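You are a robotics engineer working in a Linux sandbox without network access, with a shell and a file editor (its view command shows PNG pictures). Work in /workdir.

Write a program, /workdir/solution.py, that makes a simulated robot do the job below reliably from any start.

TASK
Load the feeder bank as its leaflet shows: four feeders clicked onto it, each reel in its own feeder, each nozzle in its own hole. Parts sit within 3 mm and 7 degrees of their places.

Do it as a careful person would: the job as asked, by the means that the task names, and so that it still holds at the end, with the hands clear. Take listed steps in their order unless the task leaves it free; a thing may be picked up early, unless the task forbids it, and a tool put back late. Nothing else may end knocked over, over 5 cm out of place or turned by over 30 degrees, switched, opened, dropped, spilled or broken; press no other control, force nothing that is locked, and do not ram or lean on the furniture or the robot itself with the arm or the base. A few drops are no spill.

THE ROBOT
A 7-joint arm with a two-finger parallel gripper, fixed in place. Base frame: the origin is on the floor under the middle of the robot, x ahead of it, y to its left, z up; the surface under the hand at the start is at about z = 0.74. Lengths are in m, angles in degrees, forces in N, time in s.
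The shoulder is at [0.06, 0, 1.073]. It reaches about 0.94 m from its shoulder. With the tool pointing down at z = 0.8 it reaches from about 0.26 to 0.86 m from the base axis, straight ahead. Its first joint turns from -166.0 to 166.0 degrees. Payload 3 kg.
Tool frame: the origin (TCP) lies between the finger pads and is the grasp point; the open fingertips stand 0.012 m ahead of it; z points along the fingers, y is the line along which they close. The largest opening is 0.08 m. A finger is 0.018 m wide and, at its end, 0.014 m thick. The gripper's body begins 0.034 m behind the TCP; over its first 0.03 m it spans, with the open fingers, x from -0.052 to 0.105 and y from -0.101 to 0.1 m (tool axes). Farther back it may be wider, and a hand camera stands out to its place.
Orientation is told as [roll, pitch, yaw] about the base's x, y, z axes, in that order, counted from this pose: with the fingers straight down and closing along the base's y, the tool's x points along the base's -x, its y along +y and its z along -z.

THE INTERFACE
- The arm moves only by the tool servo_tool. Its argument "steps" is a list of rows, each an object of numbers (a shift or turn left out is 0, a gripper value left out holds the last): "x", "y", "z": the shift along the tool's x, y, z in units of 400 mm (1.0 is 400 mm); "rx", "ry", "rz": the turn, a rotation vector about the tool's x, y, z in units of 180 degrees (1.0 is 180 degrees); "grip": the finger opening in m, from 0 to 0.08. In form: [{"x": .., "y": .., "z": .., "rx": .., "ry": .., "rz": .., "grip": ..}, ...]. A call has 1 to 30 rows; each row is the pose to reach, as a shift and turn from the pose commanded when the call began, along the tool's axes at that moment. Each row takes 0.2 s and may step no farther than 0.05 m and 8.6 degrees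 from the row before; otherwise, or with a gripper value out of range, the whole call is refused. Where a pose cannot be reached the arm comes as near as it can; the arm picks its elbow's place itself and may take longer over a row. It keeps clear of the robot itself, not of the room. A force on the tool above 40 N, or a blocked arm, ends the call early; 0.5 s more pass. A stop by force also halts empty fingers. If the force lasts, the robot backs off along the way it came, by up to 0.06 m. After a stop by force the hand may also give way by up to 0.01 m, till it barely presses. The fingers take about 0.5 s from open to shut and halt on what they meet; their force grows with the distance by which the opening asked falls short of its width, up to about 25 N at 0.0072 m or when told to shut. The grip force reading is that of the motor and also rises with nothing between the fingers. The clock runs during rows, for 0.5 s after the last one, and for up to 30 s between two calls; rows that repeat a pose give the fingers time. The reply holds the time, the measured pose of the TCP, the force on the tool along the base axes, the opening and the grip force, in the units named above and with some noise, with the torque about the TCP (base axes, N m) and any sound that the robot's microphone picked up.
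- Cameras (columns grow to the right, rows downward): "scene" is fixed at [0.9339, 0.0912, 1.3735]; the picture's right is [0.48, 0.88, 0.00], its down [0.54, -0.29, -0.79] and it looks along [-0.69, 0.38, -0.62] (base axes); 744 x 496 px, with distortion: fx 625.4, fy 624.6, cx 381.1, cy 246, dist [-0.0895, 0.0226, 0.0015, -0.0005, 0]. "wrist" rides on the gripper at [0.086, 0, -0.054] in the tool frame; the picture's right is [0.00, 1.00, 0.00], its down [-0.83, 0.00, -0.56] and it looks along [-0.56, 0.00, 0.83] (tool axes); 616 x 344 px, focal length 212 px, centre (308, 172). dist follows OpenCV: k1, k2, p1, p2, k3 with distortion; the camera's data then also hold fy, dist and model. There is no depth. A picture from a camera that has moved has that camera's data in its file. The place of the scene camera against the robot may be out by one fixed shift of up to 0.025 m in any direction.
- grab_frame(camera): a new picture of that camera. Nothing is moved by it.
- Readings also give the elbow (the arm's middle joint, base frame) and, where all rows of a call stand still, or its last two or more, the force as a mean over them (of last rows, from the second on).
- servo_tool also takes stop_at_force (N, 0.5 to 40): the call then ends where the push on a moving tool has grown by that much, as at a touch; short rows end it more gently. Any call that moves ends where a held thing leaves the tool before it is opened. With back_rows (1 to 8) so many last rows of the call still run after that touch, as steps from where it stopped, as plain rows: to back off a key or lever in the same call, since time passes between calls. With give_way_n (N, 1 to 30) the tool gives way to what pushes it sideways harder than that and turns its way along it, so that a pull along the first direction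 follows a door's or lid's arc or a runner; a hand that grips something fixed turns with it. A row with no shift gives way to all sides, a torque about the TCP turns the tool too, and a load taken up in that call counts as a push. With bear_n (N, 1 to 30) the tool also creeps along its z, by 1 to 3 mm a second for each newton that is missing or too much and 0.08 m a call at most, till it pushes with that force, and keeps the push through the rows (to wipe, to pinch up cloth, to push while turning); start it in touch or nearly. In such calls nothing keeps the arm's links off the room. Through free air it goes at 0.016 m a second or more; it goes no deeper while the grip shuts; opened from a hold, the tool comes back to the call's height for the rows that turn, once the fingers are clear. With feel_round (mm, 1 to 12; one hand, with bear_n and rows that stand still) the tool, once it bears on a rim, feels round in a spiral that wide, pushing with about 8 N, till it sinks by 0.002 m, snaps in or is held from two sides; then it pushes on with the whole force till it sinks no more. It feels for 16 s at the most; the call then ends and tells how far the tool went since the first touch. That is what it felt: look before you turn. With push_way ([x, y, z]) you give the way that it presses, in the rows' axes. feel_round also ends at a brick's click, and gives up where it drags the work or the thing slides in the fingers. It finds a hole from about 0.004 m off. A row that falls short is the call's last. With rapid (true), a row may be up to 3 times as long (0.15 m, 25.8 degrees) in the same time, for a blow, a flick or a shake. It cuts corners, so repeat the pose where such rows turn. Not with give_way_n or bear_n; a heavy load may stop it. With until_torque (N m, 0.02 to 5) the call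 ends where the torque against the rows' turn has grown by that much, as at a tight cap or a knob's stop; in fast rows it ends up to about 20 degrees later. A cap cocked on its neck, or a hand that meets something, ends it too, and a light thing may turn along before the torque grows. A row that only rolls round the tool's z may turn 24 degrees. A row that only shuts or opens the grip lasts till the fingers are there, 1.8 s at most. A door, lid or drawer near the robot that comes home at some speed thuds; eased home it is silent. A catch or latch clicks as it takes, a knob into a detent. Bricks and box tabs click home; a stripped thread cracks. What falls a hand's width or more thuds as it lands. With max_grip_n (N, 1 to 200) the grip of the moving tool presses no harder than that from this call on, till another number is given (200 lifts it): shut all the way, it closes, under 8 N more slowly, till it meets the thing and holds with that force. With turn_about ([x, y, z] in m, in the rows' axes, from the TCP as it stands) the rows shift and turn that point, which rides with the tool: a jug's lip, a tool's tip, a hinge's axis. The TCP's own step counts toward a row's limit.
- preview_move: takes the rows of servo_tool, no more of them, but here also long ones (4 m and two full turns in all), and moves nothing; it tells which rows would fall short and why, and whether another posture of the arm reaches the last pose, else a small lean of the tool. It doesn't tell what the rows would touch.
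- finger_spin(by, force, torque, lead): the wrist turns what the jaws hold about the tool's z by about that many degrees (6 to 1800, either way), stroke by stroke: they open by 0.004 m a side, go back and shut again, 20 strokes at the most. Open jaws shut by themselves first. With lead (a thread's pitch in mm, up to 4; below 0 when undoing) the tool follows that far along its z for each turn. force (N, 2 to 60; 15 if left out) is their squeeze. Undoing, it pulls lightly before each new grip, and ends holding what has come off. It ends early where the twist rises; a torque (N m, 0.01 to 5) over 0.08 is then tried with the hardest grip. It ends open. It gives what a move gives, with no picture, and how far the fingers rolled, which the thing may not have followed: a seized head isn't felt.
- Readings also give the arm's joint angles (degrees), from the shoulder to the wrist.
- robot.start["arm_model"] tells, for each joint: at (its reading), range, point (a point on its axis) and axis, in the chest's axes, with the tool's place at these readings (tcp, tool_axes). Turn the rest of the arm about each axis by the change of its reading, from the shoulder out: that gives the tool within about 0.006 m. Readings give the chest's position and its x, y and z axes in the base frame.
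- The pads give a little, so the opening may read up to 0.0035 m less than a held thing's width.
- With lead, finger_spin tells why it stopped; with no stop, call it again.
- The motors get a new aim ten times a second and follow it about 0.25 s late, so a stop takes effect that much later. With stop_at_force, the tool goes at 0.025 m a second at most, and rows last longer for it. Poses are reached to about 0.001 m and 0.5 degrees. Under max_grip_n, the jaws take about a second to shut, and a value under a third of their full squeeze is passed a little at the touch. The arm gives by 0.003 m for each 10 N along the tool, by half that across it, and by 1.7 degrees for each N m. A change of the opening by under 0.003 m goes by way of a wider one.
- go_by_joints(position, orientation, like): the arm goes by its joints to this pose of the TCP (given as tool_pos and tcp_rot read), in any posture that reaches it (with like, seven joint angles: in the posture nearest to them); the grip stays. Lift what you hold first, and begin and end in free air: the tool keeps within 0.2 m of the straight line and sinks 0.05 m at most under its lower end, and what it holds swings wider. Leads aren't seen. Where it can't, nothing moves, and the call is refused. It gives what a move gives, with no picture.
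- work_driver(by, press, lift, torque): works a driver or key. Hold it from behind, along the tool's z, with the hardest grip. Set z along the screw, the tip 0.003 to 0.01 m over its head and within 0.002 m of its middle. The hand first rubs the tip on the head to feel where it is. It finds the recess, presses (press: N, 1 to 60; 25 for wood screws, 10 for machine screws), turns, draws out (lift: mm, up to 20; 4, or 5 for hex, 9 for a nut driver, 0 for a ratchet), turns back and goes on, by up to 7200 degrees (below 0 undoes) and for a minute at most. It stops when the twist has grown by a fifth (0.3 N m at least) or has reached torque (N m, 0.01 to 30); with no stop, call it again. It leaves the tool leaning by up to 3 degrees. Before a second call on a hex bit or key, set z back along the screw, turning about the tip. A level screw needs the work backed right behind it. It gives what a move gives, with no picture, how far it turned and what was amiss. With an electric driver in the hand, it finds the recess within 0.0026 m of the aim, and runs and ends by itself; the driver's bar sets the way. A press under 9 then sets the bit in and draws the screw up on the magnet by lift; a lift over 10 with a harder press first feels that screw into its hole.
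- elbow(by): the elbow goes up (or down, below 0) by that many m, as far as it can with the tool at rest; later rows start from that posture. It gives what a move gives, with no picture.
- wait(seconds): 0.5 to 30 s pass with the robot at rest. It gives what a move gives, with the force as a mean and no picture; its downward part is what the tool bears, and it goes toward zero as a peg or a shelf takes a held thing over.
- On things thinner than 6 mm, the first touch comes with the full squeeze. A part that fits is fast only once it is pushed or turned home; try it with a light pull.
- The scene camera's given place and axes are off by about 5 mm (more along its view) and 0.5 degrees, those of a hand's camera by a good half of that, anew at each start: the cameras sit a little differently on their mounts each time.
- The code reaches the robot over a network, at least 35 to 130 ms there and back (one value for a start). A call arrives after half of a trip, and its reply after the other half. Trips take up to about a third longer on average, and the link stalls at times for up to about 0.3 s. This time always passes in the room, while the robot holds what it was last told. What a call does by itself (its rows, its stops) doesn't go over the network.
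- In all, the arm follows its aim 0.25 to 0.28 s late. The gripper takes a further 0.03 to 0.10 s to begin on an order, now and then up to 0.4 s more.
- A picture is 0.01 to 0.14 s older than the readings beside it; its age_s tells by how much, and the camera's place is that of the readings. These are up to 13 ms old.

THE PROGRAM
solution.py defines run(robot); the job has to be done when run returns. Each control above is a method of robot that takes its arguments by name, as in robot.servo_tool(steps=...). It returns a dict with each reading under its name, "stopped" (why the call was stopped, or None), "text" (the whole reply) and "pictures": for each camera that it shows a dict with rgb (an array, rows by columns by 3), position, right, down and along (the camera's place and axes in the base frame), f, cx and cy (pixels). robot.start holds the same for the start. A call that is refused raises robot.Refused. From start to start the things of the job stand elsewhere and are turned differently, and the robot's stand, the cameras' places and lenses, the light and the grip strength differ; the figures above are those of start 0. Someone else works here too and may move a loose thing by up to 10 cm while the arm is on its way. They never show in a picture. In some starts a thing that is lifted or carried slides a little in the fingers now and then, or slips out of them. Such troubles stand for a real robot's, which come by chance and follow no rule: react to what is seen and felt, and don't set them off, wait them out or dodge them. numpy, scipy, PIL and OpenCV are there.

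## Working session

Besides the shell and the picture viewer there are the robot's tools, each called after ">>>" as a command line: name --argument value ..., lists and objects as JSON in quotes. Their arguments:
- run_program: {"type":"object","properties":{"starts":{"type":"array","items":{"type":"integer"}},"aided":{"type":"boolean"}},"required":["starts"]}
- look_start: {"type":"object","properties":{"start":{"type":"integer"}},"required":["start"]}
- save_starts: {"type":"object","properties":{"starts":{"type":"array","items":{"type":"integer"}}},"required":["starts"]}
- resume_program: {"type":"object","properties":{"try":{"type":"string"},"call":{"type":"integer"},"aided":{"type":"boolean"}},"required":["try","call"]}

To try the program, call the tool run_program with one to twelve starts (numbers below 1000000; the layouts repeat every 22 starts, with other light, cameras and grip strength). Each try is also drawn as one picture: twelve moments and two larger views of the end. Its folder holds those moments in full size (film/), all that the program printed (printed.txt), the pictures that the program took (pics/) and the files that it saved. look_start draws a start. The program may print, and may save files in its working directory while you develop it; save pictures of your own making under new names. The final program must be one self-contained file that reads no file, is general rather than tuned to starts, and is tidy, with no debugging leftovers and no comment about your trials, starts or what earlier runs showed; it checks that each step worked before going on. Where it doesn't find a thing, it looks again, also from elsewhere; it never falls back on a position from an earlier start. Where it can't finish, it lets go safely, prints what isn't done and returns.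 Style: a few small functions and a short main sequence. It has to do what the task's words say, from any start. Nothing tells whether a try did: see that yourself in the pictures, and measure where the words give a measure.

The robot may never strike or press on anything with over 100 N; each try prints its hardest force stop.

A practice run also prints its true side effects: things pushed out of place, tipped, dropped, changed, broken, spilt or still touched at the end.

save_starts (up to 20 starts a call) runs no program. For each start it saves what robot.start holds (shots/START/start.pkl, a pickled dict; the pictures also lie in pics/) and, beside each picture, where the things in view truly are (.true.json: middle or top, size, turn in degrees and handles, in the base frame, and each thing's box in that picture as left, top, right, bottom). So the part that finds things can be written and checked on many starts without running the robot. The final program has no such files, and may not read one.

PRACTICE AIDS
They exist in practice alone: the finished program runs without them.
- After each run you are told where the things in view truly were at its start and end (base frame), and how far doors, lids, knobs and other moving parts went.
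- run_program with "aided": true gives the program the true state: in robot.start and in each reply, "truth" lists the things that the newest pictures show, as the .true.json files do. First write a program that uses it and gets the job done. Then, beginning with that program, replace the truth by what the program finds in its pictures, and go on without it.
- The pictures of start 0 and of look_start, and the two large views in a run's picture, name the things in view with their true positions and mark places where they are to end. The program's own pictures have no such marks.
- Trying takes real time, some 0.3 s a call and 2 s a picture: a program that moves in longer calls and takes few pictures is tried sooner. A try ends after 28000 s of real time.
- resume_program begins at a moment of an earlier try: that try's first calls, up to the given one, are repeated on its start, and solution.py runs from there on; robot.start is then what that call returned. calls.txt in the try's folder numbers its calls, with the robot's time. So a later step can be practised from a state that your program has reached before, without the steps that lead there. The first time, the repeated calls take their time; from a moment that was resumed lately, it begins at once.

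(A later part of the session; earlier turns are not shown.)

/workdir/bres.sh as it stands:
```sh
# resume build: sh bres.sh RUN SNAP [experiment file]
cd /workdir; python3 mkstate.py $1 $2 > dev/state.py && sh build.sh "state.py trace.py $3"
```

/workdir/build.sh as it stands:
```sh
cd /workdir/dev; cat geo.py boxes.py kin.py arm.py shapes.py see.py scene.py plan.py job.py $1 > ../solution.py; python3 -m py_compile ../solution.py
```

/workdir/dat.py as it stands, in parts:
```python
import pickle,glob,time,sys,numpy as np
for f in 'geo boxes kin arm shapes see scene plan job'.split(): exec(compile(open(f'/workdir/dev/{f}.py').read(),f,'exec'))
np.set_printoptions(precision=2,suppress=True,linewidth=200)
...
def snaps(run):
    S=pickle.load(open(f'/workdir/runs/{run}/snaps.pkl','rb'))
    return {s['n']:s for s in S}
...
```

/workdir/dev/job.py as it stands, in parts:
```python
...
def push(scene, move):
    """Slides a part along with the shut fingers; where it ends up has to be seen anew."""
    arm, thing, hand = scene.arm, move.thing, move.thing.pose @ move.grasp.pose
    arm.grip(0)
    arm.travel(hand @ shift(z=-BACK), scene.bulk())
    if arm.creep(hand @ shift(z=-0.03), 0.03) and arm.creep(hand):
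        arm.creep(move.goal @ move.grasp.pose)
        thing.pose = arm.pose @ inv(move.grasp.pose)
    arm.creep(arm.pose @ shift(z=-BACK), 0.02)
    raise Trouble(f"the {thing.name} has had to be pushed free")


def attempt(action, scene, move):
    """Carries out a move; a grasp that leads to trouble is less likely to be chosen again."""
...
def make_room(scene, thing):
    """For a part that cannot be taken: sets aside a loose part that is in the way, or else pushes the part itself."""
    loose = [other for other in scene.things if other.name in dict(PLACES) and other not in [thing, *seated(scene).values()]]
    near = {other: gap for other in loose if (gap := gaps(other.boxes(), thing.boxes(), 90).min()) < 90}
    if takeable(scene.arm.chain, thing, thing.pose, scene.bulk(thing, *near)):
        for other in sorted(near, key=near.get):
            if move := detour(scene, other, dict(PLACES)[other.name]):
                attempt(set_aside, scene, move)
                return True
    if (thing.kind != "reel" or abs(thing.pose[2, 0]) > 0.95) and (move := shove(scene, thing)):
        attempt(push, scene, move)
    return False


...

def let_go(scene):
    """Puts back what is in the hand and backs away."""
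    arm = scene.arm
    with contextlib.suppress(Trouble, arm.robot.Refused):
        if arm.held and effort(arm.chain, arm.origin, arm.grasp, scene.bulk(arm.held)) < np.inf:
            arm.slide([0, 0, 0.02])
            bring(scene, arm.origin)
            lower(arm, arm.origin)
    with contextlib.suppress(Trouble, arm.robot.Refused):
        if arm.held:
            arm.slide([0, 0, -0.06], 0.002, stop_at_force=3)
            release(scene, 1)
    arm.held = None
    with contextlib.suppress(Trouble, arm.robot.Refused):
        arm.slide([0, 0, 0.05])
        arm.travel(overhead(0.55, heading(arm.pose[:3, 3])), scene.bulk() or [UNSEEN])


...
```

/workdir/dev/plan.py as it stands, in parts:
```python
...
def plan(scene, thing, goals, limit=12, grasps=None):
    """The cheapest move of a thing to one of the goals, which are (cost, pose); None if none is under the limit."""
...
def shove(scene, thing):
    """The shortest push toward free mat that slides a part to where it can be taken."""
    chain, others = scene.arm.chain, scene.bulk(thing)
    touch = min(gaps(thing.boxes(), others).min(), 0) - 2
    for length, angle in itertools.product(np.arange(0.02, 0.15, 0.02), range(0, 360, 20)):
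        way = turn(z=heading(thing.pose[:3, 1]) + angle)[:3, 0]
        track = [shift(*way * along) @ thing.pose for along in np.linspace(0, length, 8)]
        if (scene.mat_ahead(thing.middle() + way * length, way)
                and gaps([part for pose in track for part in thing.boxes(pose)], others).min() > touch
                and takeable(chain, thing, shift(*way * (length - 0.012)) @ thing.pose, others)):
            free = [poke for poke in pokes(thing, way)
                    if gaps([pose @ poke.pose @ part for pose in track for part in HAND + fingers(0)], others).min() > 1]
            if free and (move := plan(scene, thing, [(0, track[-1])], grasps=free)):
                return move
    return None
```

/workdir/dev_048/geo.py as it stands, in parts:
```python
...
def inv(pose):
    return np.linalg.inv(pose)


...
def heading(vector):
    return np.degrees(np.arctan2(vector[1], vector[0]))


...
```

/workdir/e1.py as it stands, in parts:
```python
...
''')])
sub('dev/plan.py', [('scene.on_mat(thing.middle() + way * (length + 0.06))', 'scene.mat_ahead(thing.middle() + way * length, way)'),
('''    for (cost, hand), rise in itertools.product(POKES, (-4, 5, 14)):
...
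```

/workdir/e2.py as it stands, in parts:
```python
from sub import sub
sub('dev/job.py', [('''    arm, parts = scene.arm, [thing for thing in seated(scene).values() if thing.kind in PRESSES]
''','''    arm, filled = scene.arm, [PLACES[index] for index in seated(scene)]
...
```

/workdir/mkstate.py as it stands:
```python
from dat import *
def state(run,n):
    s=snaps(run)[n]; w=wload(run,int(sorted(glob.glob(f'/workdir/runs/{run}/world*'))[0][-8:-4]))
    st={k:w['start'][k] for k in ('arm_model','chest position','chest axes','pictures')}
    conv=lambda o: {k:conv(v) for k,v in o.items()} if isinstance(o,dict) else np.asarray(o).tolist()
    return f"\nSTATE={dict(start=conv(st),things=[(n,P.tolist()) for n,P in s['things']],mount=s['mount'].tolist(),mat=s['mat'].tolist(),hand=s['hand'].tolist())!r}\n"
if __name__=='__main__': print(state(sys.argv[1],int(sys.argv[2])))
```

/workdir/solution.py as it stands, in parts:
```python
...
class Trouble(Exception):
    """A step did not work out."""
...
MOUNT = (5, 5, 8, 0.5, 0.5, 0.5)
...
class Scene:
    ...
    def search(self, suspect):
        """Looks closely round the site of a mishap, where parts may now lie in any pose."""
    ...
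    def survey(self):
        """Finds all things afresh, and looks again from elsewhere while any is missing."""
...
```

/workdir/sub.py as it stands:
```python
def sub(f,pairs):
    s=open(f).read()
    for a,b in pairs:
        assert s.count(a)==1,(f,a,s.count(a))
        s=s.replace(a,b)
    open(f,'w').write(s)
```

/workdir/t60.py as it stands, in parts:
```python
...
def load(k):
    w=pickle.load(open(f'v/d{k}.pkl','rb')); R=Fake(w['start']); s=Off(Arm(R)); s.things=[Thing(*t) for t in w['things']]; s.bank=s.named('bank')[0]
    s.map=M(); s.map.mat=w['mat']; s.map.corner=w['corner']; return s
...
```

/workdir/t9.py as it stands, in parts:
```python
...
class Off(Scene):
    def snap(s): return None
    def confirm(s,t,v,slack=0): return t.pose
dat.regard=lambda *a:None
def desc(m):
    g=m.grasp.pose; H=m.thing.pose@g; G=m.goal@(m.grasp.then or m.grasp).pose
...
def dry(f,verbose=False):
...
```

```bash
cd /workdir; python3 - <<'EOF'
from sub import sub
sub('dev/plan.py', [('np.arange(0.02, 0.15, 0.02), range(0, 360, 20)', '(0.02, 0.04, 0.06, 0.08, 0.11, 0.15, 0.2), range(0, 360, 20)')])
from dat import *
for r in ('048_start82','048_start85'):
    S=snaps(r); print(r,[(n,len(s['things'])) for n,s in S.items() if n>150])
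EOF
grep -n "" runs/048_start85/log.txt | sed -n '/INJECT/,$p' | cut -c1-140 | head -30
```

```text
048_start82 [(151, 14), (154, 14), (175, 0), (177, 0), (179, 0), (185, 0), (187, 0), (189, 0), (191, 12), (197, 12), (203, 12), (208, 12), (216, 13), (218, 13), (220, 13), (225, 13), (227, 13), (229, 13), (232, 13), (234, 13), (236, 13), (242, 13), (244, 13), (246, 13), (250, 13), (264, 13), (280, 13), (285, 0), (287, 0), (289, 0), (295, 0), (297, 0), (299, 0), (308, 0), (310, 0), (312, 0), (318, 0), (320, 0), (322, 0)]
048_start85 [(156, 13), (161, 13), (165, 14), (179, 14), (195, 14), (200, 0), (202, 0), (204, 0), (210, 0), (212, 0), (214, 0), (222, 0), (224, 0), (226, 0), (232, 0), (234, 0), (236, 0)]
32: 118  183.3 INJECTED DROP feeder [580 153 900] ['heard: thud']
33: 123  183.3 TROUBLE mount the feeder is not between the fingers ['mount', 'bring', 'travel', 'jump', 'note']
34: 123  183.3 LET GO None
35: 142  213.9 SEARCH feeder [584 156 859] missing ['feeder'] ['0.58', '0.55', '0.53'] cpu218
36: 161  265.7 SEARCHED feeder 0.55 [494.1 272.9 753.0] yaw-41.7 up[-0.00 -0.00 1.00] TRUE[-0.2 0.1 0.0] yaw-42.0 tilt0 cpu262
37: 161  265.7 SEARCHED feeder 0.55 [559.8 203.0 745.5] yaw-42.5 up[-0.65 -0.01 0.76] TRUE[-0.8 0.1 0.7] yaw-43.0 tilt43 cpu262
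38: 161  265.7 SURVEY 10 views; missing [] cpu262 banb:0.82 leal:0.73 fees:0.57 rees:0.68 feef:0.58 feef:0.55 feef:0.53 whir:0.69 blur:0.78 
39: 161  265.7    odd tape feeder [0.569, 0.195, 0.761] -43.0 43 [0.734, 0.787]
40: 161  265.7 MOUNT feeder cost 0.7 w18 g[0 -5 45] lean 0/0 to [584 156 762] cpu269
41: 165  300.6    fit feeder  0.71/275 [0.0 0.3 0.0] [0.0 -0.0 0.3] TRUE[-0.2 -0.3 -0.0] yaw-42.0 tilt0
42: 179  315.6    fit held feeder hand 0.67/166 [0.2 0.1 -0.3] [-0.0 0.0 0.1] TRUE[-0.4 -0.3 -2.2] yaw-44.0 tilt2
43: 179  315.6    fit held feeder hand 0.72/180 [0.3 0.9 -3.6] [1.8 0.0 0.0] TRUE[-0.5 -0.6 1.1] yaw-44.0 tilt2
44: 179  315.6    fit held feeder hand 0.75/184 [0.5 -0.3 4.4] [0.1 0.0 -0.2] TRUE[-0.7 0.0 3.1] yaw-44.0 tilt2
45: 179  315.6    fit held feeder hand 0.62/168 [0.3 -5.7 -3.3] [1.0 0.0 -0.1] TRUE[-0.5 -4.2 0.8] yaw-44.0 tilt2
46: 179  315.6    fit held feeder hand 0.73/180 [0.3 -8.7 6.0] [2.0 0.0 0.0] TRUE[-0.6 -0.9 1.5] yaw-44.0 tilt2
47: 179  315.6    fit held feeder hand 0.63/177 [0.2 6.3 -1.5] [2.1 0.0 0.0] TRUE[-0.4 4.1 -1.2] yaw-44.0 tilt2
48: 179  315.6    fit held feeder hand 0.75/182 [0.5 9.4 4.6] [-0.1 0.0 -0.2] TRUE[-0.7 0.3 2.9] yaw-44.0 tilt2
49: 180  317.3    fit bank  0.81/71 [-0.2 0.0 -0.0] [0.0 0.0 0.4] TRUE[-0.3 0.2 0.1] yaw-44.0 tilt0
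50: 187  324.1    . servo [580.7 152.9 810.3] F [0.9 0.5 -2.9] w 0.0178 ['heard: snap'] touch6 
51: 195  330.8    fit feeder  0.70/275 [-0.1 -0.6 0.1] [0.0 0.0 0.4] TRUE[0.2 0.4 0.1] yaw-43.0 tilt0
52: 195  330.8 TROUBLE fill no feeder can be taken to its place ['fill']
53: 195  330.8 LET GO None
54: 214  361.8 SURVEY 6 views; missing [] cpu301 banb:0.88 leal:0.75 fees:0.58 rees:0.68 feef:0.54 feef:0.52 feef:0.51 feef:0.48 whir:0.69 b
55: 214  361.8    odd tape feeder [0.569, 0.195, 0.761] -43.0 43 [0.734, 0.787]
56: 214  361.8 TROUBLE fill no feeder can be taken to its place ['fill']
57: 214  361.8 LET GO None
58: 236  420.4 SURVEY 6 views; missing [] cpu330 banb:0.90 leal:0.81 fees:0.58 rees:0.69 feef:0.54 feef:0.54 feef:0.53 feef:0.48 whir:0.68 b
59: 236  420.4    odd tape feeder [0.569, 0.195, 0.761] -43.0 43 [0.734, 0.787]
60: 236  420.4 TROUBLE fill no feeder can be taken to its place ['fill']
61: 236  420.4 LET GO None
```

```bash
cd /workdir; sh bres.sh 048_start85 195
```

```text
(no output)
```

>>> resume_program --try "048_start85" --call 195 --aided true

```text
start 85: the program ran to its end; ended at 1064 s after 532 calls; force stops 0; side effects: none; picture: runs/050_start85/film.png
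truly, at the start (base frame, m): feeder bank middle [0.615, 0.11, 0.751], turned -44.0 degrees; mini reel middle [0.799, 0.001, 0.793], turned -48.0 degrees; mini reel middle [0.753, 0.051, 0.793], turned -48.0 degrees; mini reel middle [0.822, -0.024, 0.793], turned -48.0 degrees; mini reel middle [0.776, 0.026, 0.793], turned -48.0 degrees; placer nozzle middle [0.809, -0.124, 0.756], turned -166.0 degrees; placer nozzle middle [0.539, -0.026, 0.756], turned -48.0 degrees; tape feeder middle [0.469, 0.295, 0.772], turned -41.0 degrees; tape feeder middle [0.494, 0.273, 0.772], turned -41.0 degrees; tape feeder middle [0.52, 0.25, 0.772], turned -41.0 degrees; tape feeder middle [0.545, 0.228, 0.772], turned -41.0 degrees; feeder stand middle [0.507, 0.262, 0.746], turned -41.0 degrees; reel stand middle [0.765, -0.007, 0.751], turned -48.0 degrees; feeder bank leaflet middle [0.791, 0.263, 0.873], turned -45.0 degrees
truly, at the end (base frame, m): feeder bank middle [0.614, 0.11, 0.751], turned -44.0 degrees; mini reel middle [0.598, 0.17, 0.825], turned -44.0 degrees; mini reel middle [0.624, 0.146, 0.824], turned -44.0 degrees; mini reel middle [0.65, 0.12, 0.825], turned -44.0 degrees; mini reel middle [0.676, 0.096, 0.824], turned -44.0 degrees; placer nozzle middle [0.543, 0.069, 0.768], turned -13.0 degrees; placer nozzle middle [0.578, 0.036, 0.768], turned -28.0 degrees; tape feeder middle [0.636, 0.106, 0.782], turned -44.0 degrees; tape feeder middle [0.584, 0.156, 0.782], turned -44.0 degrees; tape feeder middle [0.662, 0.082, 0.781], turned -44.0 degrees; tape feeder middle [0.61, 0.131, 0.781], turned -44.0 degrees; reel stand middle [0.765, -0.007, 0.751], turned -48.0 degrees; thumb nut middle [1.018, -0.303, 0.83], turned -45.0 degrees; feeder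 bank leaflet middle [0.791, 0.263, 0.873], turned -45.0 degrees
Looking again: the feeder has had to be pushed free.
Looking again: the feeder has had to be pushed free.
The bank is loaded.
```

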